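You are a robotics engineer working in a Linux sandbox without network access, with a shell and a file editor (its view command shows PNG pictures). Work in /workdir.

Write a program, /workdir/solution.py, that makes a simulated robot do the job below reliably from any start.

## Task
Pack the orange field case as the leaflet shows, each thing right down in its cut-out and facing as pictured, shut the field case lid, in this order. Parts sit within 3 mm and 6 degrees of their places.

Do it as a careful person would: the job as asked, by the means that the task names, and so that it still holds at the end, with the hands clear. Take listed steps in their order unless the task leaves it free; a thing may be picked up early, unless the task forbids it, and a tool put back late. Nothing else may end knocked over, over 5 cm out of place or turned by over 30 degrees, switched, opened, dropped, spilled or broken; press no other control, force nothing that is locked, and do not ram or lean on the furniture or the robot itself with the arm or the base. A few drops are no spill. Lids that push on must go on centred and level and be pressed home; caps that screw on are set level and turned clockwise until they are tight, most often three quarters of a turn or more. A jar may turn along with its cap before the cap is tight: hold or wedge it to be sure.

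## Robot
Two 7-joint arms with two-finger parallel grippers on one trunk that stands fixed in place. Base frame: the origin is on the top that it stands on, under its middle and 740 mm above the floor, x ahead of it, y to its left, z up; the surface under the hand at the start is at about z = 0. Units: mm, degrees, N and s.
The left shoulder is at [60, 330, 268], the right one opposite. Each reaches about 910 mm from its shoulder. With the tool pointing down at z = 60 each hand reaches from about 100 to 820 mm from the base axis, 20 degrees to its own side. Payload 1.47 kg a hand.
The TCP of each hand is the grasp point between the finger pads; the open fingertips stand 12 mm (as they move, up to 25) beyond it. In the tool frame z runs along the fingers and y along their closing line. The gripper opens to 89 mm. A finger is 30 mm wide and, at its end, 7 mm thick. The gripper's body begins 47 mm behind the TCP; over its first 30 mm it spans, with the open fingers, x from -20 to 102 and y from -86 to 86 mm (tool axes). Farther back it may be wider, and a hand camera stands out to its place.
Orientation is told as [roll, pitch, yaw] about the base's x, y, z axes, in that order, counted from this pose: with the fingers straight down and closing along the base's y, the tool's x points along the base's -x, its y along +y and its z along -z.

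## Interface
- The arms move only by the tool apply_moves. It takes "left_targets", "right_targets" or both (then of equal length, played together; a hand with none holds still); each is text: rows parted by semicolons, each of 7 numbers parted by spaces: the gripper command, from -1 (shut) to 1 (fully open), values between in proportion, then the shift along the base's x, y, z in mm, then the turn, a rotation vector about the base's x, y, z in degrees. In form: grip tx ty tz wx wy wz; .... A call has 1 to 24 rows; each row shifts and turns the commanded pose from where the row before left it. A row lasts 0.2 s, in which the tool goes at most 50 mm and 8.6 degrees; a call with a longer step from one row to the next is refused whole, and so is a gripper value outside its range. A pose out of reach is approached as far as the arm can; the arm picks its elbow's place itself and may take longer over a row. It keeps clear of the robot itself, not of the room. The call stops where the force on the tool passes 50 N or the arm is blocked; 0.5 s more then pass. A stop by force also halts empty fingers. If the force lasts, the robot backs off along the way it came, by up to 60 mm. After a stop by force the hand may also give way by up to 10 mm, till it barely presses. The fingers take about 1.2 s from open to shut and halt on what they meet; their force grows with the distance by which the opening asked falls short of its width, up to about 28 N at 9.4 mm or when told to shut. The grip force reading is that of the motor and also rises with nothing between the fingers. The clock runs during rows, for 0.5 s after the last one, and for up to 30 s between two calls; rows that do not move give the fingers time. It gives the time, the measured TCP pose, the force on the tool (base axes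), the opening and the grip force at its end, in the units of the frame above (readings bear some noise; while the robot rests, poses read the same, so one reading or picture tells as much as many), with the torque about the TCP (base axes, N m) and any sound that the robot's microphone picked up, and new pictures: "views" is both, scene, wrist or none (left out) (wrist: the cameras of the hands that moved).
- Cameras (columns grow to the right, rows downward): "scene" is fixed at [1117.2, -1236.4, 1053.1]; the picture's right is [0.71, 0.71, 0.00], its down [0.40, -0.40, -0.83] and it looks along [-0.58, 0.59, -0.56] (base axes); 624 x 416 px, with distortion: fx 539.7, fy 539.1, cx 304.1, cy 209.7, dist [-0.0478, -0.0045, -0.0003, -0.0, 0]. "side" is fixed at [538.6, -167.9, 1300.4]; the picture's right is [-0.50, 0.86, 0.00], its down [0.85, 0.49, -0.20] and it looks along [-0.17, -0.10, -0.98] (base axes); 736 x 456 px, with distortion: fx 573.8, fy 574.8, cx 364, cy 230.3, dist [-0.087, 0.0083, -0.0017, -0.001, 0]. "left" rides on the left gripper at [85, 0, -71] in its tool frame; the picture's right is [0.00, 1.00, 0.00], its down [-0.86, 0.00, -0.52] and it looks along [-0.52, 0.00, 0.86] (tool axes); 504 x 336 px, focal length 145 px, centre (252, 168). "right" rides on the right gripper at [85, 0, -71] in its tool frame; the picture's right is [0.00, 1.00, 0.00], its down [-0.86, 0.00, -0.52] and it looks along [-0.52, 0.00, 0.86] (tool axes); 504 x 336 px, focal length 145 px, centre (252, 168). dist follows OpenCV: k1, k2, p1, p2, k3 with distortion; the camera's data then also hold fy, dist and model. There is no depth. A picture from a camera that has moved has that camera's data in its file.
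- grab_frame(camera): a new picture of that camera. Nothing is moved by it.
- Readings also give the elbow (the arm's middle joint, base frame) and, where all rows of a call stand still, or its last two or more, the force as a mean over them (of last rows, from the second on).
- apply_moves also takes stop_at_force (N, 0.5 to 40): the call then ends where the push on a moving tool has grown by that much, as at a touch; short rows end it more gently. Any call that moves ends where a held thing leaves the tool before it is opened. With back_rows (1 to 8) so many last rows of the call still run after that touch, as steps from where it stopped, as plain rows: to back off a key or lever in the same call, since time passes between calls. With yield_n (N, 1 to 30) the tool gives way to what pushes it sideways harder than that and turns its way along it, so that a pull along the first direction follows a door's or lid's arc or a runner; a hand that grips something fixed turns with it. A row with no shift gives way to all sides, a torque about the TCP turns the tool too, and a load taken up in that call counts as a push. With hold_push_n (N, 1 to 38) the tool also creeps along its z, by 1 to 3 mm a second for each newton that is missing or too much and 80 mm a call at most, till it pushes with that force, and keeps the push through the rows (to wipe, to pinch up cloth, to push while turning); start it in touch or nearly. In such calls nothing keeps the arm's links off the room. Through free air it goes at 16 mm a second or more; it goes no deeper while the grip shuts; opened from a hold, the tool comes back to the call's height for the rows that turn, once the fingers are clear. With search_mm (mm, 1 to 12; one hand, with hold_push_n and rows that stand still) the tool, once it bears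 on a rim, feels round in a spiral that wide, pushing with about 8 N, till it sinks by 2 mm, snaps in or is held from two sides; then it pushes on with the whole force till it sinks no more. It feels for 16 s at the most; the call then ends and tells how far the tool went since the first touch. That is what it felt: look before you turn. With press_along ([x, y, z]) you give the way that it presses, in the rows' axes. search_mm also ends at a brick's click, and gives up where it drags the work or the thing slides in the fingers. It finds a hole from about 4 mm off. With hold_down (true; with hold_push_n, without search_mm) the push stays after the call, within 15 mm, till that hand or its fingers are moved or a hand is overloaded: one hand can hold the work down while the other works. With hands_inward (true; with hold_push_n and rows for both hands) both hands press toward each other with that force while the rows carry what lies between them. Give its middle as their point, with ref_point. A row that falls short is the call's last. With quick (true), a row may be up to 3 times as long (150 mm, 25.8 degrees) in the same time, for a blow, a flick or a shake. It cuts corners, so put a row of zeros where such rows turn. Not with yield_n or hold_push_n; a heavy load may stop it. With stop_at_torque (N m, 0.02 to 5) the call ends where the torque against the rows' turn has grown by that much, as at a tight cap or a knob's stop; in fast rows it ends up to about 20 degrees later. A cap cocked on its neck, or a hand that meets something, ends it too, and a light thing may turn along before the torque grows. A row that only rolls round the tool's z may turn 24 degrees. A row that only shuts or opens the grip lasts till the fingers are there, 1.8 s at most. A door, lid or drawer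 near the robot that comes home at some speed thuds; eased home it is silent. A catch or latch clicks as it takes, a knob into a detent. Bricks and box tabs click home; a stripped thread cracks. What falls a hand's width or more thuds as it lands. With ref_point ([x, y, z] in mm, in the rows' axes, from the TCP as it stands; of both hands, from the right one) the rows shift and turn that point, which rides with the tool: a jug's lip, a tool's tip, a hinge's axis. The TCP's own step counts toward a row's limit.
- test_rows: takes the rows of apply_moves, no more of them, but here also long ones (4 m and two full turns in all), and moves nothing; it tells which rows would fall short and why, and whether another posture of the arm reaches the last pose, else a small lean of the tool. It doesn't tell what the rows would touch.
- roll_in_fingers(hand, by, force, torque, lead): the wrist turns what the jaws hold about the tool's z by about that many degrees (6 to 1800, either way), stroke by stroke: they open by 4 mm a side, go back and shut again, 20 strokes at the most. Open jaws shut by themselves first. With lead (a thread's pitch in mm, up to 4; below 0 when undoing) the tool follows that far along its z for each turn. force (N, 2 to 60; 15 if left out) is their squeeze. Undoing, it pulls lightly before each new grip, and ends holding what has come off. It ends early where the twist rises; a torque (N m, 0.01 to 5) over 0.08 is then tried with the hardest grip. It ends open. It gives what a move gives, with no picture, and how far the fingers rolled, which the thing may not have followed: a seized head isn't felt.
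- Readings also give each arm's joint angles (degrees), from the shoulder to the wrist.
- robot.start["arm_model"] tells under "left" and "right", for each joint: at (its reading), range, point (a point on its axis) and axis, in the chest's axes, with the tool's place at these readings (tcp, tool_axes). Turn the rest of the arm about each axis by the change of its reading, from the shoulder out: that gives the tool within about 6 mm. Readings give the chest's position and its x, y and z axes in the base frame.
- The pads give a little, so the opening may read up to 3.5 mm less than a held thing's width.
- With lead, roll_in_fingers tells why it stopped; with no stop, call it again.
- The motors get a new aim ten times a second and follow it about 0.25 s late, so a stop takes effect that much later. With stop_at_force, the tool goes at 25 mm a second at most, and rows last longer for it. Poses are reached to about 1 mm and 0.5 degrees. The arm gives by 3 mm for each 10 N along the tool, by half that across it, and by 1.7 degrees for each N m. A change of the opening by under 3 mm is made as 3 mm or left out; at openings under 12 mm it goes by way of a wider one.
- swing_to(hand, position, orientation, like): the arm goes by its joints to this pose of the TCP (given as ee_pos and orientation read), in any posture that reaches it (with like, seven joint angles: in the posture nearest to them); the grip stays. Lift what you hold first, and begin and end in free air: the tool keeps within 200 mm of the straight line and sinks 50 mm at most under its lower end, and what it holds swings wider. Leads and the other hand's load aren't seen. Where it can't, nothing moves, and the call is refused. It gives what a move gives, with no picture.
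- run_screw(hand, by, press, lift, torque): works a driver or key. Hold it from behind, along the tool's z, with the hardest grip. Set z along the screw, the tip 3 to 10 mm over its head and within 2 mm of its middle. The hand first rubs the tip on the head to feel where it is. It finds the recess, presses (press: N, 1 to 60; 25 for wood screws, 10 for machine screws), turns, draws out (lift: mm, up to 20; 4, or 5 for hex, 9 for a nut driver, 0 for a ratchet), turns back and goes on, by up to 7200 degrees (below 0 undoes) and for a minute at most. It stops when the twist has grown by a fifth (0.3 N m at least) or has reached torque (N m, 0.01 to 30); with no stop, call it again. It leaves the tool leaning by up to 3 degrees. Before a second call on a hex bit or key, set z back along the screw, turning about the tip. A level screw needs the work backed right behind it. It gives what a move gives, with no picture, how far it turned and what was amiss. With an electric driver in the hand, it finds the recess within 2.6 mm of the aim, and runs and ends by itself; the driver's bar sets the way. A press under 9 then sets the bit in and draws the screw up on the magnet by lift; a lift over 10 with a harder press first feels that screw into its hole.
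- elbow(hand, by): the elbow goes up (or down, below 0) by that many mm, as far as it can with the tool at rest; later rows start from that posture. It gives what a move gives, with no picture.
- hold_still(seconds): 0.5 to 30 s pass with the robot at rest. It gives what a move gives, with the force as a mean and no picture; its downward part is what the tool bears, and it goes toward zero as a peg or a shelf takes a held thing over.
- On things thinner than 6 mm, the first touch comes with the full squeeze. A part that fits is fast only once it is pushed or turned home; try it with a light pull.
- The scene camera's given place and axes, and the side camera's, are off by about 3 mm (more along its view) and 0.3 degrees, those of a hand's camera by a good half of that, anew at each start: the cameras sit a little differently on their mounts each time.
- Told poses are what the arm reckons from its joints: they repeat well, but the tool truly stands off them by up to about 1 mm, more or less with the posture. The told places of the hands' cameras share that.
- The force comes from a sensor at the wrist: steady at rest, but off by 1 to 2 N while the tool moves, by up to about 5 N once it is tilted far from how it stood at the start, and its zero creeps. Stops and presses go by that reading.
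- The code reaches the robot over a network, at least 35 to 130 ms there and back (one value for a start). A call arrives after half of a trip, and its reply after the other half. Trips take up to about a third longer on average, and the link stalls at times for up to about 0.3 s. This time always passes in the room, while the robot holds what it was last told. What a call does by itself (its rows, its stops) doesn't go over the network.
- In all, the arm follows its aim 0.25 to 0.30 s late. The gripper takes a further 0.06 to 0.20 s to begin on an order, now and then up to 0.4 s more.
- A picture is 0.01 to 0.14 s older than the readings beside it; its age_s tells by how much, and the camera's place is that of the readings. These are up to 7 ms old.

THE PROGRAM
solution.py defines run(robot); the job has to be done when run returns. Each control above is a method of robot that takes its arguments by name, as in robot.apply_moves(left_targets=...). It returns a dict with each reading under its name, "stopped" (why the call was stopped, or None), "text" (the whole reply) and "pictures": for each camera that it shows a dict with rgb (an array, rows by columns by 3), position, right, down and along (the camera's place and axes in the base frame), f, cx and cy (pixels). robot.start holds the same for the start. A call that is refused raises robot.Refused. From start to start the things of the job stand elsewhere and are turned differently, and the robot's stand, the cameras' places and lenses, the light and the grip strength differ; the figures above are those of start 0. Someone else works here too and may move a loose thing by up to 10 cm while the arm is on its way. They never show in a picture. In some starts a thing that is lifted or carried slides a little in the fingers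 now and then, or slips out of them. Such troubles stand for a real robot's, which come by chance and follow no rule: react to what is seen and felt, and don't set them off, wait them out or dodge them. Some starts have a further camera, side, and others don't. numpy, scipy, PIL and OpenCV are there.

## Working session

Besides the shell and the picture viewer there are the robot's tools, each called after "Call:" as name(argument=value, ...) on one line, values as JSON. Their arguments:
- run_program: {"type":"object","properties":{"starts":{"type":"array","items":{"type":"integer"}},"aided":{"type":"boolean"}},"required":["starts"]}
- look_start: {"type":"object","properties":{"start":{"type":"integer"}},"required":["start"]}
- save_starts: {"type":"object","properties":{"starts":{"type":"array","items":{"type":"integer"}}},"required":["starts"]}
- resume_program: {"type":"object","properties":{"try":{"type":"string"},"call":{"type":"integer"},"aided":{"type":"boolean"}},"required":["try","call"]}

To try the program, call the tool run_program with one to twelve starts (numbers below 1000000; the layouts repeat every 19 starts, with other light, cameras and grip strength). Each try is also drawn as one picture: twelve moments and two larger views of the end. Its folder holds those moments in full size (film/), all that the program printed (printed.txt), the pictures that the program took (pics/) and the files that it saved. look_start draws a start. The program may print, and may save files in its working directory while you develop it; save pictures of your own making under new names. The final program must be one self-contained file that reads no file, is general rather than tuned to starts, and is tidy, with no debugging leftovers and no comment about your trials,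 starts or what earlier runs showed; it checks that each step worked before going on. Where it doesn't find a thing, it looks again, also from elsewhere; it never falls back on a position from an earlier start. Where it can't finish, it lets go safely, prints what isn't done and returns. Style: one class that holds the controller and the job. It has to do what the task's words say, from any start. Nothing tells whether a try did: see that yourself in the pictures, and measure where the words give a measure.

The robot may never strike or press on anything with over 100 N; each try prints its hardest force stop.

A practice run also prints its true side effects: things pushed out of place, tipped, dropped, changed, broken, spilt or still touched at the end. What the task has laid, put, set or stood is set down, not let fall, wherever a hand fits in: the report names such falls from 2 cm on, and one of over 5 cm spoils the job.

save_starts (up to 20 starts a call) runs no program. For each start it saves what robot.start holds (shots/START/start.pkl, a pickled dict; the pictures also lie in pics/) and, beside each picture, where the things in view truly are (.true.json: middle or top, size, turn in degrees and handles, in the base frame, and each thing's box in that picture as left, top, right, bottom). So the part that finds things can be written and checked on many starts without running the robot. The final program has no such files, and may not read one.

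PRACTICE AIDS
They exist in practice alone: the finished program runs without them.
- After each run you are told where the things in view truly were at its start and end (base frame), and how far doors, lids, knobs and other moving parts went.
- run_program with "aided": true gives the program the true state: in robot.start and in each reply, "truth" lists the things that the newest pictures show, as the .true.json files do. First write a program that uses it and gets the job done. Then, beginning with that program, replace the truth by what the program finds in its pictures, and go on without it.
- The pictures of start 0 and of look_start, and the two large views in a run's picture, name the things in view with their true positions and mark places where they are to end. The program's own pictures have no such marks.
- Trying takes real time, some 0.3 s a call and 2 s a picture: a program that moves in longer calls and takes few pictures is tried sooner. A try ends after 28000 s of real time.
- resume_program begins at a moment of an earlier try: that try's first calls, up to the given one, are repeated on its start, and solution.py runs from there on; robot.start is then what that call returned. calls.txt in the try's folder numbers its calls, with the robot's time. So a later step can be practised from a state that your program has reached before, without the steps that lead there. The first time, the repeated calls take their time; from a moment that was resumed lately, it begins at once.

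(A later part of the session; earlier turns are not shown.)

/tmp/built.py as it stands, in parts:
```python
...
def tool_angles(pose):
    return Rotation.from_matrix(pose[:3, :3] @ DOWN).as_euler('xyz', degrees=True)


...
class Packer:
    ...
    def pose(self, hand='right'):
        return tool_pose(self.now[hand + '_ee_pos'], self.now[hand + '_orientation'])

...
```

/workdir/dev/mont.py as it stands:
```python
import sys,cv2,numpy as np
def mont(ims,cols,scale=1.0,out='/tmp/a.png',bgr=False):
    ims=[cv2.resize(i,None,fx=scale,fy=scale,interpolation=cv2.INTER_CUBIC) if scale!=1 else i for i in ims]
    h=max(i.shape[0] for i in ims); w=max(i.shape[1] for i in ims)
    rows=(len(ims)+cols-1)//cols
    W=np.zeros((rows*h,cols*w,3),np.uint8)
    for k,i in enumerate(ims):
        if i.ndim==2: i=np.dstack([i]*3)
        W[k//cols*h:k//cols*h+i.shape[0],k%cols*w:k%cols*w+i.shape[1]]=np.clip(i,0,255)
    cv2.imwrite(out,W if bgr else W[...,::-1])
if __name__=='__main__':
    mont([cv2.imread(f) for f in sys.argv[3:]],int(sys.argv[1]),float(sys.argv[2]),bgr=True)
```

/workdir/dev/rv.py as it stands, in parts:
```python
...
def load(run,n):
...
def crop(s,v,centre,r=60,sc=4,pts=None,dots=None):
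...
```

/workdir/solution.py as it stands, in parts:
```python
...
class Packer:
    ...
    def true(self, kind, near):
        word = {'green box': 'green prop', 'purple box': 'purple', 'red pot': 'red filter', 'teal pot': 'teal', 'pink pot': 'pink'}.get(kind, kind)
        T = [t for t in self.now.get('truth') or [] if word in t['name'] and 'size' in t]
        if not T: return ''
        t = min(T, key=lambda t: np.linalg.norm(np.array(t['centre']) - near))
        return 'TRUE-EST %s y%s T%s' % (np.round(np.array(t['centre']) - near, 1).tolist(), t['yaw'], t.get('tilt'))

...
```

View /tmp/a.png

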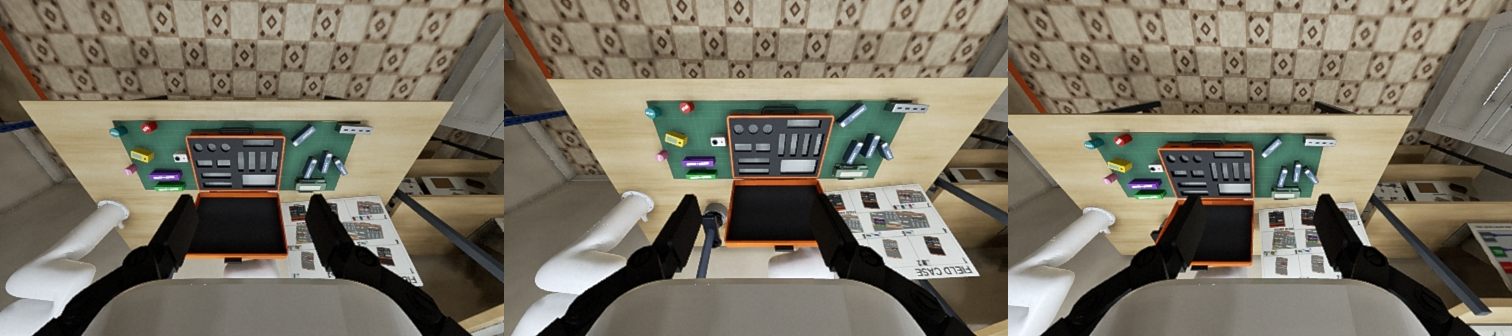

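```bash
cd /workdir/dev; export OMP_NUM_THREADS=1 OPENBLAS_NUM_THREADS=1; grep -n -B3 -A3 -i 'stop' ../runs/016_start7/calls.txt | cut -c1-330 | sed -n 1,5p; head -c 1500 ../runs/016_start7/calls.txt; ls ../runs/016_start7 ../runs/016_start7/film; cat > t7.py <<'E'
from rv import *
ims=[]
for n in (55,56,57,61,73,75):
    s,v=load('016_start7',n)
    g=[t for t in s.things if t.kind=='green box'][0]
    ims.append(crop(s,v,g.pose[:3,3],r=90,sc=3)); print(n,v.tag,v.tool[:3,3]-s.case[:3,3],tool_angles(v.tool),v.opening)
mont(ims,3)
E
python t7.py
```

```text
1 3.6 s swing_to
2 7.1 s swing_to
3 7.2 s grab_frame
4 9.5 s apply_moves
5 9.5 s grab_frame
6 12.5 s apply_moves
7 12.6 s grab_frame
8 17.8 s apply_moves
9 17.9 s grab_frame
10 20.9 s apply_moves
11 20.9 s grab_frame
12 23.5 s apply_moves
13 23.6 s grab_frame
14 25.4 s apply_moves
15 25.4 s grab_frame
16 26.9 s apply_moves
17 26.9 s grab_frame
18 28.5 s apply_moves
19 28.5 s grab_frame
20 31.3 s apply_moves
21 31.4 s grab_frame
22 32.8 s apply_moves
23 32.8 s grab_frame
24 35.4 s apply_moves
25 37.2 s swing_to
26 37.3 s grab_frame
27 38.7 s apply_moves
28 38.8 s grab_frame
29 40.2 s apply_moves
30 40.2 s grab_frame
31 57.9 s apply_moves
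32 63.0 s apply_moves
33 63.9 s swing_to
34 64.0 s grab_frame
35 69.5 s apply_moves
36 70.4 s apply_moves
37 71.7 s swing_to
38 71.8 s grab_frame
39 74.7 s apply_moves
40 75.5 s apply_moves
41 75.5 s grab_frame
42 76.5 s apply_moves
43 77.3 s apply_moves
44 78.1 s apply_moves
45 78.9 s apply_moves
46 79.7 s apply_moves
47 81.7 s apply_moves
48 83.2 s apply_moves
49 84.2 s apply_moves
50 85.0 s apply_moves
51 85.8 s apply_moves
52 86.6 s apply_moves
53 87.4 s apply_moves
54 89.3 s apply_moves
55 89.4 s grab_frame
56 91.8 s apply_moves
57 95.4 s apply_moves
58 96.8 s apply_moves
59 96.8 s grab_frame
60 97.9 s apply_moves
61 98.8 s apply_moves
62 99.6 s apply_moves
63 101.2 s apply_moves
64 102.6 s apply_moves
65 102.6 s grab_frame
66 104.0 s apply_moves
67 104.8 s apply_moves
68 105.6 s apply_moves
69 107.5 s apply_moves
70 109.0 s apply_moves
7../runs/016_start7:
calls.txt
film
film.png
log.txt
pics
printed.txt
solution.py
v001.pkl
v002.pkl
v003.pkl
v004.pkl
v005.pkl
v006.pkl
v007.pkl
v008.pkl
v009.pkl
v010.pkl
v011.pkl
v012.pkl
v013.pkl
v014.pkl
v015.pkl
v016.pkl
v017.pkl
v018.pkl
v019.pkl
v020.pkl
v021.pkl
v022.pkl
v023.pkl
v024.pkl
v025.pkl
v026.pkl
v027.pkl
v028.pkl
v029.pkl
v030.pkl
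v031.pkl
v032.pkl
v033.pkl
v034.pkl
v035.pkl
v036.pkl
v037.pkl
v038.pkl
v039.pkl
v040.pkl
v041.pkl
v042.pkl
v043.pkl
v044.pkl
v045.pkl
v046.pkl
v047.pkl
v048.pkl
v049.pkl
v050.pkl
v051.pkl
v052.pkl
v053.pkl
v054.pkl
v055.pkl
v056.pkl
v057.pkl
v058.pkl
v059.pkl
v060.pkl
v061.pkl
v062.pkl
v063.pkl
v064.pkl
v065.pkl
v066.pkl
v067.pkl
v068.pkl
v069.pkl
v070.pkl
v071.pkl
v072.pkl
v073.pkl
v074.pkl
v075.pkl
v076.pkl
v077.pkl
v078.pkl
v079.pkl
v080.pkl
v081.pkl
v082.pkl
v083.pkl
v084.pkl
v085.pkl
v086.pkl
v087.pkl
v088.pkl
v089.pkl
v090.pkl
v091.pkl
v092.pkl
v093.pkl
v094.pkl
v095.pkl
v096.pkl
v097.pkl
v098.pkl
v099.pkl
v100.pkl
v101.pkl
v102.pkl
v103.pkl
v104.pkl
v105.pkl
v106.pkl
v107.pkl
v108.pkl

../runs/016_start7/film:
00_0s.png
01_37s.png
02_75s.png
03_109s.png
04_157s.png
05_219s.png
06_272s.png
07_383s.png
08_534s.png
09_701s.png
10_778s.png
11_909s.png
55 look_at [-61.27 172.19 108.2 ] [   0.4   -0.4 -135.2] 88.8
56 look_at [-54.37 187.39 107.8 ] [-0.3 -0.1 90.3] 88.8
57 still_there [-54.87 197.49  97.8 ] [ 19.7   0.  179.8] 32.8
61 still_there [-55.18 196.98  99.7 ] [-19.8   0.2  -0.6] 33.1
73 still_there [-89.13 198.04  96.9 ] [-20.3   0.   -0.2] 32.4
75 look_at [-61.81 169.59 107.5 ] [   0.1    0.  -135.5] 88.4
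```

View /tmp/a.png

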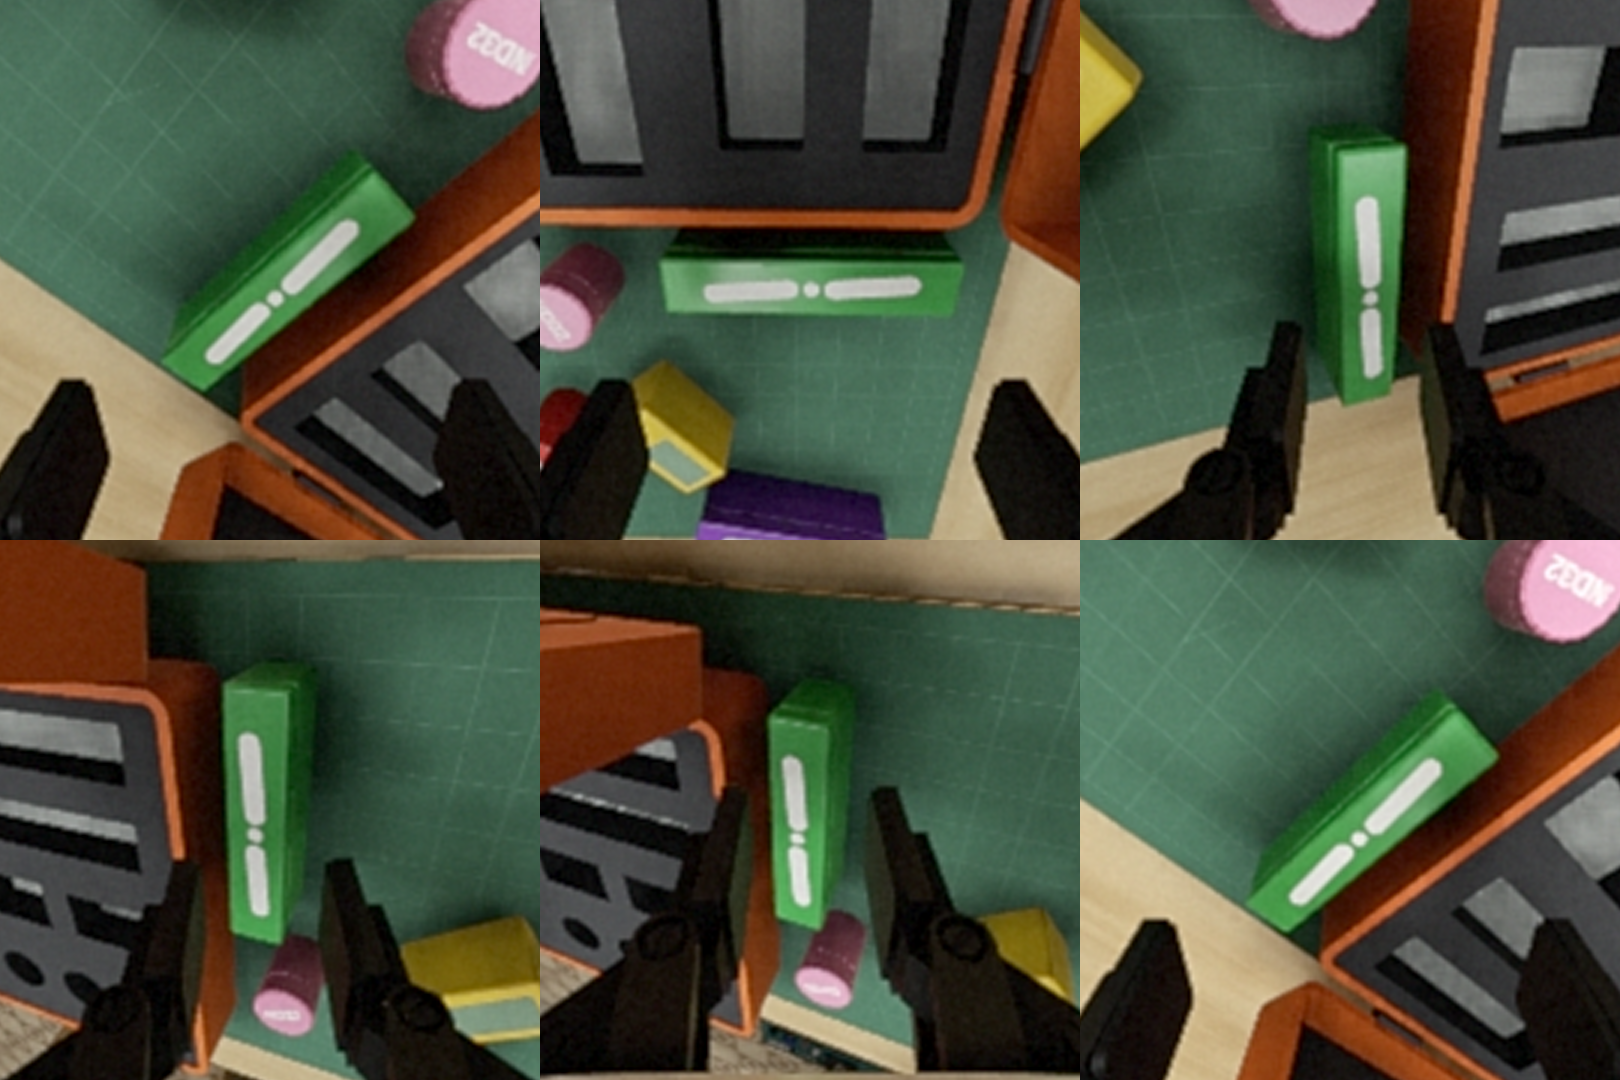

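```bash
cd /workdir; ls; ls runs | head -60; ls runs/00[1-4]*/ | head -60; cat start0/pics/000_scene.true.json 2>/dev/null | head -c 1500; ls shots/0 shots/0/pics
```

```text
__pycache__
dev
pics
runs
shots
solution.py
src
start0
002_start2
003_start3
004_start3
005_start2
006_start12
007_start12
008_start2
009_start2
010_start2
011_start1
011_start5
012_start117
012_start137
012_start177
012_start197
012_start217
012_start237
012_start57
012_start97
013_start257
013_start277
013_start297
013_start317
013_start337
013_start357
013_start377
013_start397
013_start417
014_start2
014_start3
015_start3
016_start1
016_start12
016_start13
016_start17
016_start2
016_start3
016_start5
016_start7
runs/002_start2/:
pics

runs/003_start3/:
calls.txt
film
film.png
p001_right.pkl
p002_right.pkl
p003_right.pkl
p004_right.pkl
p005_right.pkl
p006_right.pkl
p007_right.pkl
p008_scene.pkl
p009_side.pkl
p010_right.pkl
p011_right.pkl
pics
printed.txt
solution.py

runs/004_start3/:
calls.txt
film
film.png
p001_right_140_0.pkl
p002_right_140_-135.pkl
p003_right_230_-135.pkl
p004_right_230_0.pkl
p005_right_230_100.pkl
p006_right_140_100.pkl
p007_right_120_100.pkl
p008_right_120_0.pkl
p009_right_120_-135.pkl
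p010_right_290_0.pkl
p011_right_290_100.pkl
p012_right.pkl
p013_right.pkl
p014_right.pkl
p015_right.pkl
p016_right.pkl
p017_right.pkl
p018_right.pkl
pics
printed.txt
solution.py
shots/0:
pics
start.pkl

shots/0/pics:
000_left.json
000_left.png
000_left.true.json
000_right.json
000_right.png
000_right.true.json
000_scene.json
000_scene.png
000_scene.true.json
000_side.json
000_side.png
000_side.true.json
```

```bash
cd /workdir; python - <<'E'
import json
d=json.load(open('shots/0/pics/000_side.true.json'))
T=d if isinstance(d,list) else d.get('things',d)
for t in T: print(json.dumps(t)[:400])
E
cat runs/003_start3/printed.txt | head -40; cat runs/003_start3/solution.py | head -80; ls pics start0 start0/pics
```

```text
{"name": "folded travel drone", "centre": [225.0, -525.0, 28.0], "size": [120.0, 55.0, 38.0], "yaw": 90.0, "tilt": 0, "foot_top_z": [9.0, 47.0], "box": [276, 130, 327, 172]}
{"name": "spare flight pack", "centre": [304.0, -606.0, 27.0], "size": [19.0, 74.0, 35.0], "yaw": -77.0, "tilt": 0, "foot_top_z": [9.0, 44.0], "box": [247, 143, 263, 178]}
{"name": "spare flight pack", "centre": [325.0, -553.0, 27.0], "size": [19.0, 74.0, 35.0], "yaw": 90.0, "tilt": 0, "foot_top_z": [9.0, 44.0], "box": [254, 162, 280, 196]}
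{"name": "spare flight pack", "centre": [325.0, -501.0, 27.0], "size": [19.0, 74.0, 35.0], "yaw": 90.0, "tilt": 0, "foot_top_z": [9.0, 44.0], "box": [274, 173, 299, 207]}
{"name": "spare flight pack", "centre": [325.0, -449.0, 27.0], "size": [19.0, 74.0, 35.0], "yaw": 90.0, "tilt": 0, "foot_top_z": [9.0, 44.0], "box": [293, 184, 318, 218]}
{"name": "green propeller box", "centre": [215.0, 15.0, 28.0], "size": [104.0, 22.0, 37.0], "yaw": 90.0, "tilt": 0, "foot_top_z": [9.0, 46.0], "box": [484, 244, 529, 278]}
{"name": "purple propeller box", "centre": [270.0, 15.0, 28.0], "size": [104.0, 22.0, 37.0], "yaw": 90.0, "tilt": 0, "foot_top_z": [9.0, 46.0], "box": [473, 266, 521, 299]}
{"name": "white action camera", "centre": [481.0, 74.0, 25.0], "size": [44.0, 28.0, 41.0], "yaw": 9.0, "tilt": 15, "foot_top_z": [0.0, 51.0], "box": [464, 367, 485, 393]}
{"name": "yellow cell checker", "centre": [344.0, 70.0, 27.0], "size": [52.0, 26.0, 36.0], "yaw": 29.0, "tilt": 0, "foot_top_z": [9.0, 45.0], "box": [495, 311, 510, 336]}
{"name": "red filter pot", "centre": [327.0, -46.0, 28.0], "size": [28.0, 28.0, 38.0], "yaw": 5.0, "tilt": 0, "foot_top_z": [9.0, 47.0], "box": [453, 283, 469, 298]}
{"name": "teal filter pot", "centre": [265.0, 139.0, 28.0], "size": [28.0, 28.0, 38.0], "yaw": 138.0, "tilt": 0, "foot_top_z": [9.0, 47.0], "box": [537, 303, 555, 315]}
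{"name": "pink filter pot", "centre": [480.0, -90.0, 19.0], "size": [28.0, 28.0, 38.0], "yaw": 75.0, "tilt": 0, "foot_top_z": [0.0, 38.0], "box": [402, 335, 416, 348]}
{"name": "silver charging hub", "centre": [443.0, -462.0, 27.0], "size": [96.0, 22.0, 36.0], "yaw": 149.0, "tilt": 0, "foot_top_z": [9.0, 45.0], "box": [252, 227, 295, 257]}
{"name": "field case lid", "centre": [168.0, -250.0, 156.0], "handles": [[150.0, -250.0, 266.0]], "moves": "turns", "axis": [0.0, -1.0, 0.0], "pivot": [212.0, -250.0, 53.0], "now": 102.0, "shut_open": [0.0, 102.0], "box": [349, 106, 500, 231]}
/workdir/runs/003_start3 ['.link', 'solution.py', 'printed.txt', 'pics'] 3.13.15 (main, Aug  5 2026, 12:25:43) [GCC 15.3.0] True
[{'name': 'folded travel drone', 'centre': [325.0, -525.0, 28.0], 'size': [120.0, 55.0, 38.0], 'yaw': 90.0, 'tilt': 0, 'foot_top_z': [9.0, 47.0]}, {'name': 'spare flight pack', 'centre': [425.0, -605.0, 27.0], 'size': [19.0, 74.0, 35.0], 'yaw': 90.0, 'tilt': 0, 'foot_top_z': [9.0, 44.0]}, {'name': 'spare flight pack', 'centre': [425.0, -553.0, 27.0], 'size': [19.0, 74.0, 35.0], 'yaw': 90.0, 'tilt': 0, 'foot_top_z': [9.0, 44.0]}, {'name': 'spare flight pack', 'centre': [425.0, -501.0, 27.0], 'size': [19.0, 74.0, 35.0], 'yaw': 90.0, 'tilt': 0, 'foot_top_z': [9.0, 44.0]}, {'name': 'spare flight pack', 'centre': [425.0, -449.0, 27.0], 'size': [19.0, 74.0, 35.0], 'yaw': 90.0, 'tilt': 0, 'foot_top_z': [9.0, 44.0]}, {'name': 'green propeller box', 'centre': [315.0, 15.0, 28.0], 'size': [104.0, 22.0, 37.0], 'yaw': 90.0, 'tilt': 0, 'foot_top_z': [9.0, 46.0]}, {'name': 'purple propeller box', 'centre': [385.0, 47.0, 28.0], 'size': [104.0, 22.0, 37.0], 'yaw': -101.0, 'tilt': 0, 'foot_top_z': [9.0, 46.0]}, {'name': 'white action camera', 'centre': [577.0, 37.0, 26.0], 'size': [44.0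, 28.0, 41.0], 'yaw': -154.0, 'tilt': 14, 'foot_top_z': [0.0, 52.0]}, {'name': 'yellow cell checker', 'centre': [456.0, 91.0, 27.0], 'size': [52.0, 26.0, 36.0], 'yaw': 16.0, 'tilt': 0, 'foot_top_z': [9.0, 45.0]}, {'name': 'red filter pot', 'centre': [377.0, 139.0, 28.0], 'size': [28.0, 28.0, 38.0], 'yaw': 120.0, 'tilt': 0, 'foot_top_z': [9.0, 47.0]}, {'name': 'teal filter pot', 'centre': [430.0, -52.0, 28.0], 'size': [28.0, 28.0, 38.0], 'yaw': 104.0, 'tilt': 0, 'foot_top_z': [9.0, 47.0]}, {'name': 'pink filter pot', 'centre': [506.0, 170.0, 14.0], 'size': [28.0, 28.0, 38.0], 'yaw': -3.0, 'tilt': 90, 'foot_top_z': [-5.0, 33.0]}, {'name': 'silver charging hub', 'centre': [555.0, -584.0, 27.0], 'size': [96.0, 22.0, 36.0], 'yaw': -176.0, 'tilt': 0, 'foot_top_z': [9.0, 45.0]}, {'name': 'field case lid', 'centre': [268.0, -250.0, 156.0], 'handles': [[250.0, -250.0, 266.0]], 'moves': 'turns', 'axis': [0.0, -1.0, 0.0], 'pivot': [312.0, -250.0, 53.0], 'now': 102.0, 'shut_open': [0.0, 102.0]}, {'name': 'field case leaflet', 'centre': [125.0, -623.0, 133.0], 'size': [420.0, 193.0, 265.0], 'yaw': 97.0, 'tilt': 0, 'foot_top_z': [0.0, 265.0]}]
['Refused', 'start']
right go [ 450 -560  350] err [-0.4  0.   0. ] [ 0.1  0.3 -0.1] J [-53.1, -5.1, 21.3, 102.0, 1.8, 83.0, 58.0] F [0.2, 0.2, 0.0]
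right go [ 450 -560  350] err [-0.5 -0.1  0.1] [0.2 0.2 0.1] J [-46.6, -4.9, 15.2, 102.1, 1.3, 82.9, -38.7] F [0.2, 0.0, -0.2]
time: 6.3
left_ee_pos: [320.3, -2.4, 447.4]
left_orientation: [0.0, 0.0, 0.0]
left_ft_force: [0.2, -0.1, 0.0]
left_moment: [0.01, 0.02, 0.0]
left_gripper_width: 88.7
left_finger_force: 0.1
left_joint angles: [43.4, -6.5, 7.7, 87.6, 0.9, 98.8, -128.8]
left_elbow: [69.1, 312.2, 565.1]
right_ee_pos: [449.5, -560.1, 350.1]
right_orientation: [-0.2, -0.2, -172.9]
right_ft_force: [0.2, 0.0, -0.2]
right_moment: [0.02, 0.03, -0.01]
right_gripper_width: 88.7
right_finger_force: 0.1
right_joint angles: [-46.6, -4.9, 15.2, 102.1, 1.3, 82.9, -38.7]
right_elbow: [87.0, -339.0, 564.0]
right joints allow a turn about the tool's z of: [210.0, -130.0]
chest position: [0.0, 0.0, 268.1]
chest axes: [[1.0, 0.0, 0.0], [0.0, 1.0, 0.0], [0.0, 0.0, 1.0]]
dict_keys(['stopped', 'text', 'time', 'left_ee_pos', 'left_orientation', 'left_ft_force', 'left_moment', 'left_gripper_width', 'left_finger_force', 'left_joint angles', 'left_elbow', 'right_ee_pos', 'right_orientation', 'right_ft_force', 'right_moment', 'right_gripper_width', 'right_finger_force', 'right_joint angles', 'right_elbow', "right joints allow a turn about the tool's z of", 'chest position', 'chest axes', 'truth', 'pictures'])
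right go [ 306.  -701.6  170. ] err [ 1.  -0.7  0.9] [-0.2 -0.3 -0.2] J [-55.1, 16.1, 13.2, 108.4, -29.2, 82.1, -37.4] F [0.3, 0.4, 0.2]
right go [ 281.6 -503.   170. ] err [-0.5  0.6  0.2] [0.2 0.1 0.2] J [-44.6, -8.2, 20.4, 136.4, -15.1, 82.1, -26.2] F [0.3, 0.6, 0.0]
right go [ 450 -560  300] err [ 0.2 -0.7 -0.2] [0.2 0.  0.2] J [-44.5, -5.1, 13.2, 110.6, 1.4, 74.5, -38.9] F [0.1, 0.0, -0.3]
right go [ 420 -560  100] err [-0.6  0.7 -0.4] [ 0.1 -0.3 -0.1] J [-43.6, 3.4, 11.0, 136.5, -0.7, 40.0, -32.0] F [-0.1, 0.1, -0.6]
right go [ 500 -560  100] err [ 0.9  0.  -0.3] [-0.1  0.4 -0.2] J [-43.6, 15.8, 16.8, 120.3, -6.9, 45.0, -22.4] F [0.1, 0.3, -0.4]
right go [ 500 -560  170] err [-1.2  0.4  0.7] [ 0.1 -0.2  0.4] J [-44.3, 8.6, 17.2, 116.9, -2.8, 54.8, -26.0] F [0.5, 0.0, -0.3]
right go [ 440 -250  170] err [ 0.6 -0.1  0.1] [-0.4  0.   0. ] J [-26.6, -14.0, 37.5, 138.7, 10.1, 53.0, 3.9] F [0.0, 0.4, -0.2]
right go [ 440 -250  100] err [ 0.3 -0.5 -0.6] [ 0.3  0.3 -0.3] J [-27.7, -3.8, 39.5, 143.8, 4.5, 39.5, 8.6] F [0.1, 0.2, -0.5]
right go [ 440 -250  170] err [ 0.2  0.2 -0.5] [ 0.  -0.4  0.2] J [-25.5, -14.3, 36.4, 139.3, 10.6, 52.4, 3.4] F [0.1, 0.2, -0.5]
right go [400  40 170] err [  14.8 -106.8    0.5] [-0.1  0.   0. ] J [-19.9, -2.2, 56.1, 128.3, 2.3, 53.0, 34.8] F [0.0, 0.1, -0.3]
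right go [380  40 100] err [  34.7 -106.    70.1] [-0.1 -0.   0.1] J [-19.8, -2.1, 56.1, 128.3, 2.2, 52.9, 35.0] F [0.0, 0.3, 0.2]
{'stopped': None, 'text': 'right hand would fall short: row 1 (row 1: the arm is stretched; short by 95.0 mm and 0.0 degrees; no clear posture reaches the last pose from here)', 'right hand would fall short': 'row 1 (row 1: the arm is stretched; short by 95.0 mm and 0.0 degrees; no clear posture reaches the last pose from here)', 'truth': [{'name': 'folded travel drone', 'centre': [325.0, -525.0, 28.0], 'size': [120.0, 55.0, 38.0], 'yaw': 90.0, 'tilt': 0, 'foot_top_z': [9.0, 47.0]}, {'name': 'spare flight pack', 'centre': [425.0, -605.0, 27.0], 'size': [19.0, 74.0, 35.0], 'yaw': 90.0, 'tilt': 0, 'foot_top_z': [9.0, 44.0]}, {'name': 'spare flight pack', 'centre': [425.0, -553.0, 27.0], 'size': [19.0, 74.0, 35.0], 'yaw': 90.0, 'tilt': 0, 'foot_top_z': [9.0, 44.0]}, {'name': 'spare flight pack', 'centre': [425.0, -501.0, 27.0], 'size': [19.0, 74.0, 35.0], 'yaw': 90.0, 'tilt': 0, 'foot_top_z': [9.0, 44.0]}, {'name': 'spare flight pack', 'centre': [425.0, -449.0, 27.0], 'size': [19.0, 74.0, 35.0], 'yaw': 90.0, 'tilt': 0, 'foot_top_z': [9.0, 44.0]}, {'name': 'green propeller box', 'centre': [315.0, 15.0, 28.0], 'size': [104.0, 22.0, 37.0], 'yaw': 90.0, 'tilt': 0, 'foot_top_z': [9.0, 46.0]}, {'name': 'purple propeller box', 'centre': [385.0, 47.0, 28.0], 'size': [104.0, 22.0, 37.0], 'yaw': -101.0, 'tilt': 0, 'foot_top_z': [9.0, 46.0]}, {'name': 'white action camera', 'centre': [577.0, 37.0, 26.0], 'size': [44.0, 28.0, 41.0], 'yaw': -154.0, 'tilt': 14, 'foot_top_z': [0.0, 52.0]}, {'name': 'yellow cell checker', 'centre': [456.0, 91.0, 27.0], 'size': [52.0, 26.0, 36.0], 'yaw': 16.0, 'tilt': 0, 'foot_top_z': [9.0, 45.0]}, {'name': 'red filter pot', 'centre':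 [377.0, 139.0, 28.0], 'size': [28.0, 28.0, 38.0], 'yaw': 120.0, 'tilt': 0, 'foot_top_z': [9.0, 47.0]}, {'name': 'teal filter pot', 'centre': [430.0, -52.0, 28.0], 'size': [28.0, 28.0, 38.0], 'yaw': 104.0, 'tilt': 0, 'foot_top_z': [9.0, 47.0]}, {'name': 'pink filter pot', 'centre': [506.0, 170.0, 14.0], 'size': [28.0, 28.0, 38.0], 'yaw': -3.0, 'tilt': 90, 'foot_top_z': [-5.0, 33.0]}, {'name': 'silver charging hub', 'centre': [555.0, -584.0, 27.0], 'size': [96.0, 22.0, 36.0], 'yaw': -176.0, 'tilt': 0, 'foot_top_z': [9.0, 45.0]}, {'name': 'field case lid', 'centre': [268.0, -250.0, 156.0], 'handles': [[250.0, -250.0, 266.0]], 'moves': 'turns', 'axis': [0.0, -1.0, 0.0], 'pivot': [312.0, -250.0, 53.0], 'now': 102.0, 'shut_open': [0.0, 102.0]}, {'name': 'orange field case', 'centre': [432.0, -250.0, 31.0], 'size': [300.0, 234.0, 44.0], 'yaw': 90.0, 'tilt': 0, 'foot_top_z': [9.0, 53.0]}, {'name': 'green kit board', 'centre': [420.0, -250.0, 5.0], 'size': [780.0, 280.0, 9.0], 'yaw': 90.0, 'tilt': 0, 'foot_top_z': [0.0, 9.0]}], 'pictures': {}}
import numpy as np, cv2, pickle, time
from scipy.spatial.transform import Rotation as Rot
R0=np.diag([-1.,1,-1])
def rpy2R(o): return Rot.from_euler('xyz',o,degrees=True).as_matrix()@R0
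def R2rpy(R): return Rot.from_matrix(R@R0.T).as_euler('xyz',degrees=True)
def rv(v): return Rot.from_rotvec(np.asarray(v,float),degrees=True).as_matrix()
def Rz(a): return rv([0,0,a])
def Ry(a): return rv([0,a,0])
def Rx(a): return rv([a,0,0])
CAM=np.array([85.,0,-71])
class X:
    def __init__(s,robot):
        s.r=robot; s.st=dict(robot.start); s.g={'left':1.,'right':1.}; s.n=0
    def pose(s,h): return np.array(s.st[h+'_ee_pos']),rpy2R(s.st[h+'_orientation'])
    def upd(s,o):
        s.st.update(o); return o
    def go(s,h,p,R=None,step=40,ang=8,grip=None,**kw):
        p0,Ra=s.pose(h)
        if R is None: R=Ra
        if grip is not None: s.g[h]=grip
        d=np.asarray(p,float)-p0; w=Rot.from_matrix(R@Ra.T).as_rotvec(degrees=True)
        n=max(1,int(np.ceil(max(np.linalg.norm(d)/step,np.linalg.norm(w)/ang))))
        row=' '.join('%.3f'%v for v in [s.g[h],*(d/n),*(w/n)])
        while n>0:
            k=min(n,24); n-=k
            o=s.upd(s.r.apply_moves(**{h+'_targets':';'.join([row]*k)},**kw))
            if o['stopped']: print('STOP',o['stopped']); break
        q,Q=s.pose(h)
        print(h,'go',np.round(p,1),'err',np.round(q-p,1),np.round(Rot.from_matrix(Q@R.T).as_rotvec(degrees=True),1),'J',s.st[h+'_joint angles'],'F',s.st[h+'_ft_force'])
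        return o
    def pic(s,c,tag=''):
        o=s.r.grab_frame(camera=c)
        p=o['pictures'][c]
        s.n+=1
        pickle.dump((p,o.get('truth'),{k:v for k,v in s.st.items() if k not in('pictures','text')}),open('p%03d_%s%s.pkl'%(s.n,c,tag),'wb'))
        return p
def run(robot):
    import os,sys
    print(os.getcwd(),os.listdir('.'),sys.version, os.path.exists('/workdir/dev/base.py'))
    x=X(robot)
    print(robot.start.get('truth'))
    print([a for a in dir(robot) if not a.startswith('_')])
    h='right'
    x.go(h,[450,-560,350],Rz(90)@R0)
    o=x.go(h,[450,-560,350],Rz(187)@R0)
    print(o['text']); print(o.keys())
    x.pic(h)
    c=np.array([125,-623,0.]); fr=np.array([.993,.122,0]); lg=np.array([-.122,.993,0])
    for lat in (-100,100):
        R=Rz(187)@Ry(-35)@R0
        x.go(h,c+fr*170+lg*lat+[0,0,170],R)
        x.pic(h)
    x.go(h,[450,-560,300],Rz(187)@R0)
    x.go(h,[420,-560,100],Rz(180)@R0); x.pic(h)
    x.go(h,[500,-560,100],Rz(180)@R0); x.pic(h)
    x.go(h,[500,-560,170],Rz(180)@R0)
    x.go(h,[440,-250,170],Rz(180)@R0); x.pic(h)
    x.go(h,[440,-250,100],Rz(180)@R0); x.pic(h)
    x.pic('scene'); x.pic('side')
    x.go(h,[440,-250,170],Rz(180)@R0)
    x.go(h,[400,40,170],Rz(180)@R0); x.pic(h)
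    x.go(h,[380,40,100],Rz(180)@R0); x.pic(h)
    o=robot.test_rows(right_targets='1 300 200 0 0 0 0'); print(o)
pics:

start0:
pics

start0/pics:
000_left.json
000_left.png
000_right.json
000_right.png
000_scene.json
000_scene.png
000_side.json
000_side.png
```

```bash
cd /workdir/dev; python - <<'E'
import pickle,cv2,numpy as np
from mont import mont
ims=[]
for n in (2,3):
    p=pickle.load(open('/workdir/runs/003_start3/p%03d_right.pkl'%n,'rb'))[0]
    ims.append(p['rgb'][20:260,90:420])
mont(ims,2,3.0)
E
```

```text
(no output)
```

View /tmp/a.png

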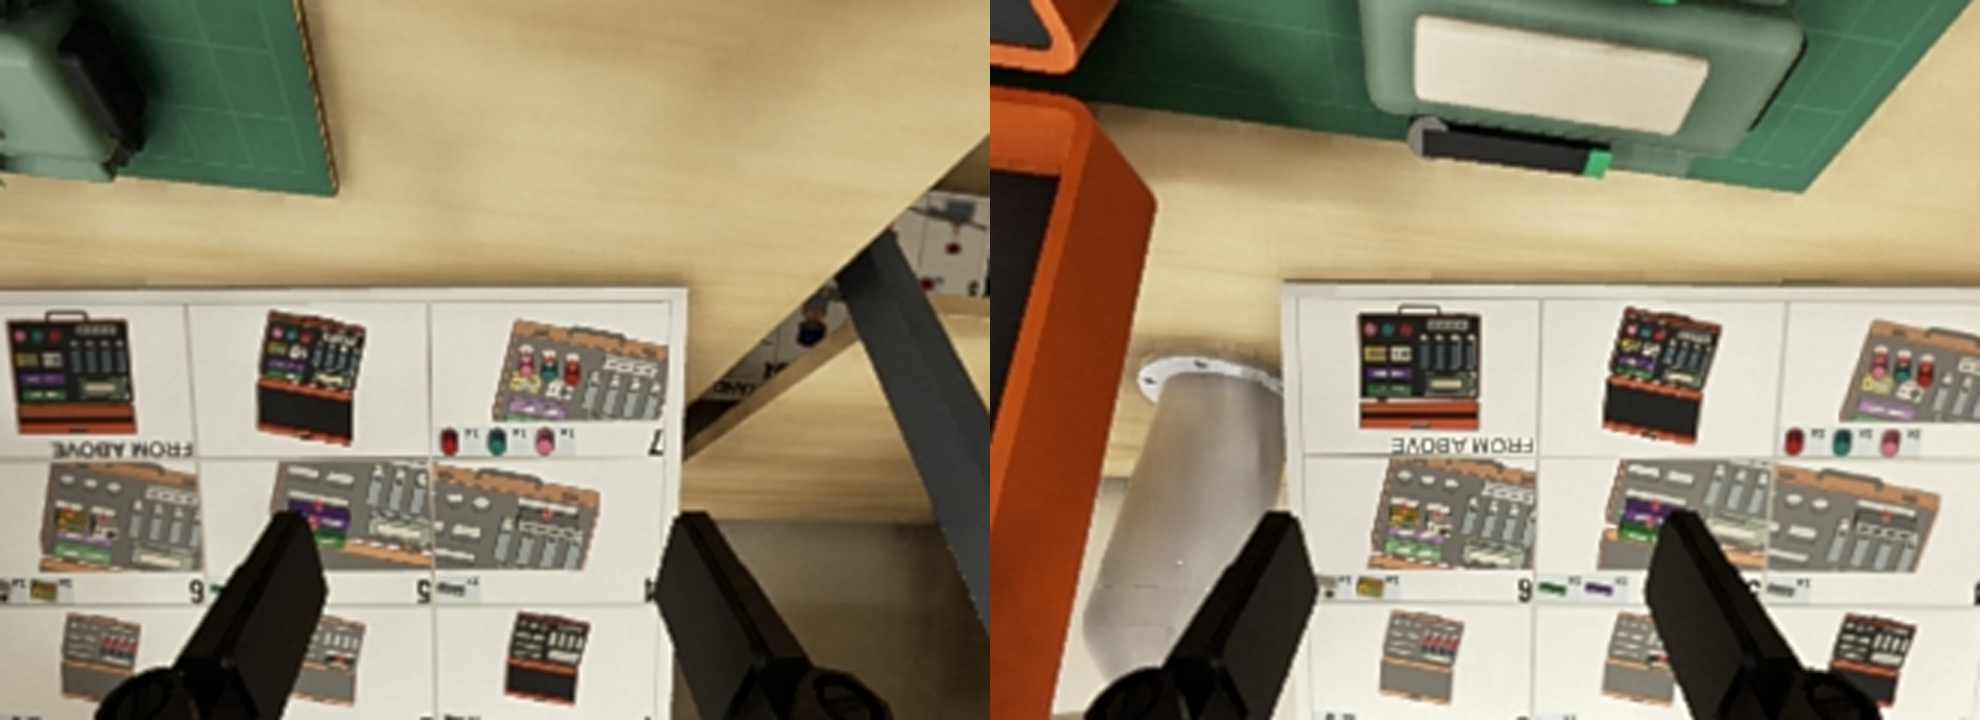

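```bash
cd /workdir/dev; python - <<'E'
import pickle,cv2,numpy as np,glob
from mont import mont
ims=[]
for f in sorted(glob.glob('/workdir/runs/004_start3/p0*.pkl'))[:11]:
    p=pickle.load(open(f,'rb'))[0]
    ims.append(p['rgb'][:270,60:444])
mont(ims,4,1.2)
E
```

```text
(no output)
```

View /tmp/a.png

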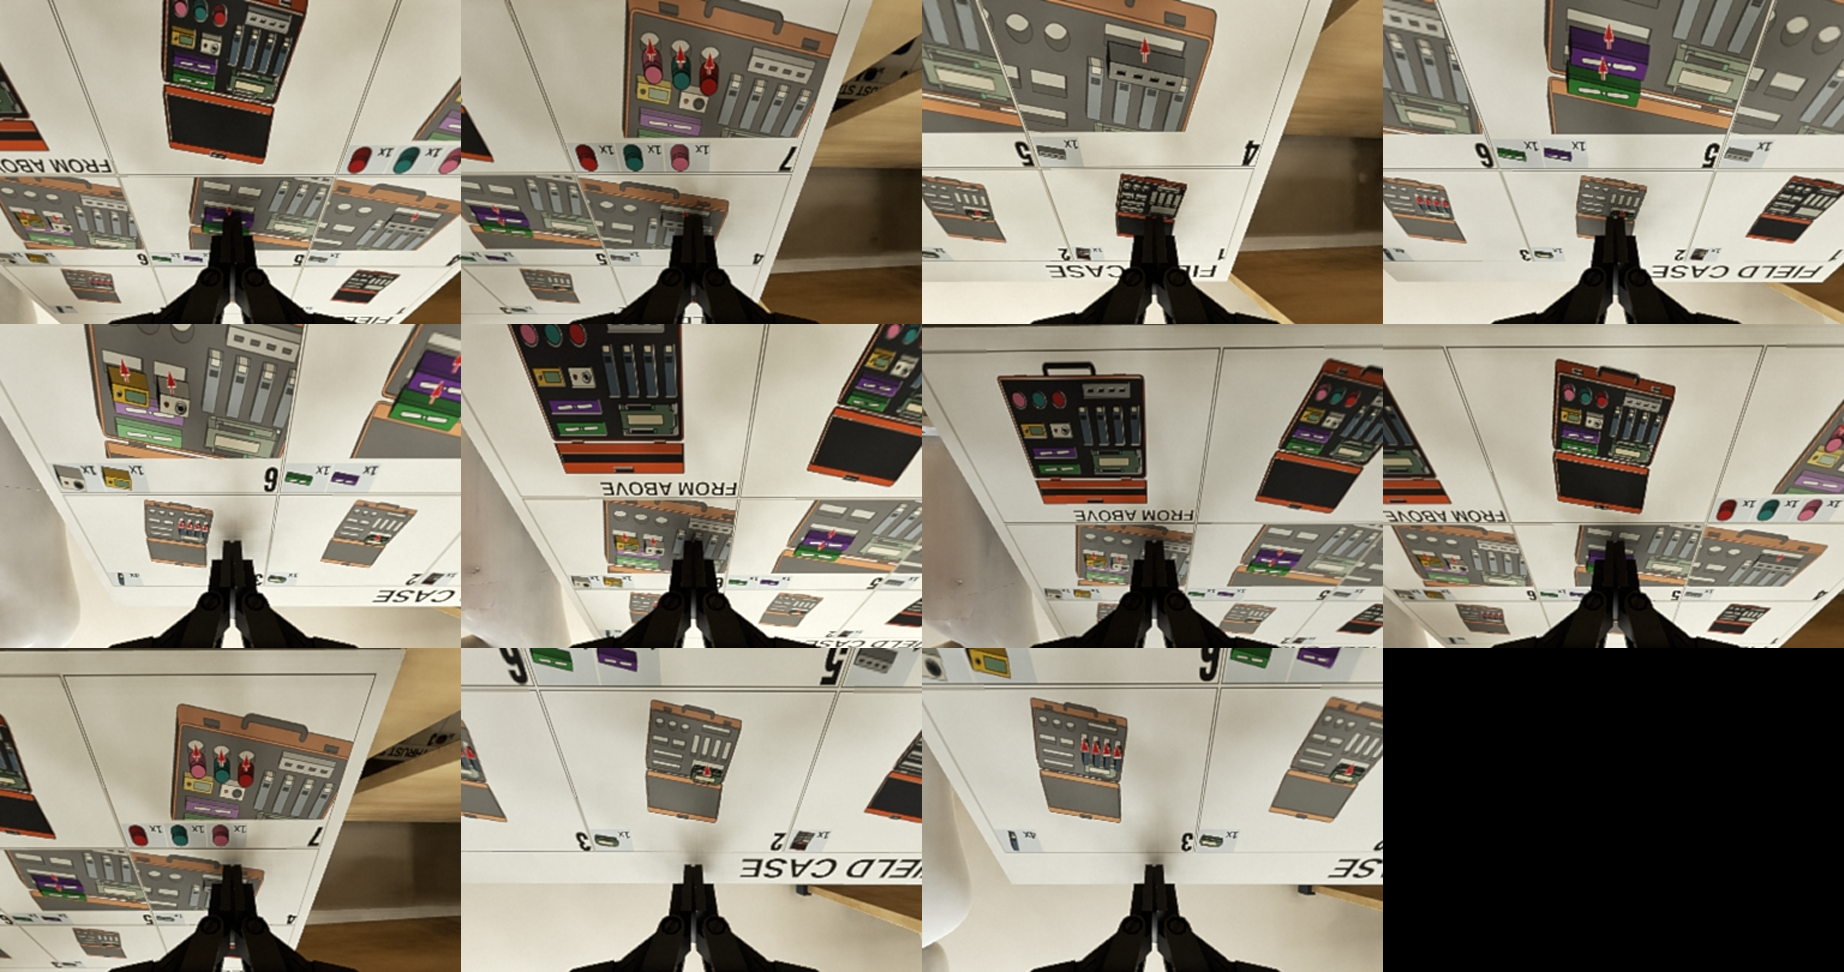

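```bash
cd /workdir/dev; python - <<'E'
import pickle,cv2,numpy as np,glob
from mont import mont
F=sorted(glob.glob('/workdir/runs/004_start3/p0*.pkl'))
g=lambda n: pickle.load(open(F[n-1],'rb'))[0]['rgb']
ims=[g(2)[0:150,185:375],g(6)[0:150,90:280],g(3)[0:150,170:360],g(4)[0:150,170:360]]
mont([i[::-1,::-1] for i in ims],2,4.5)
E
```

```text
(no output)
```

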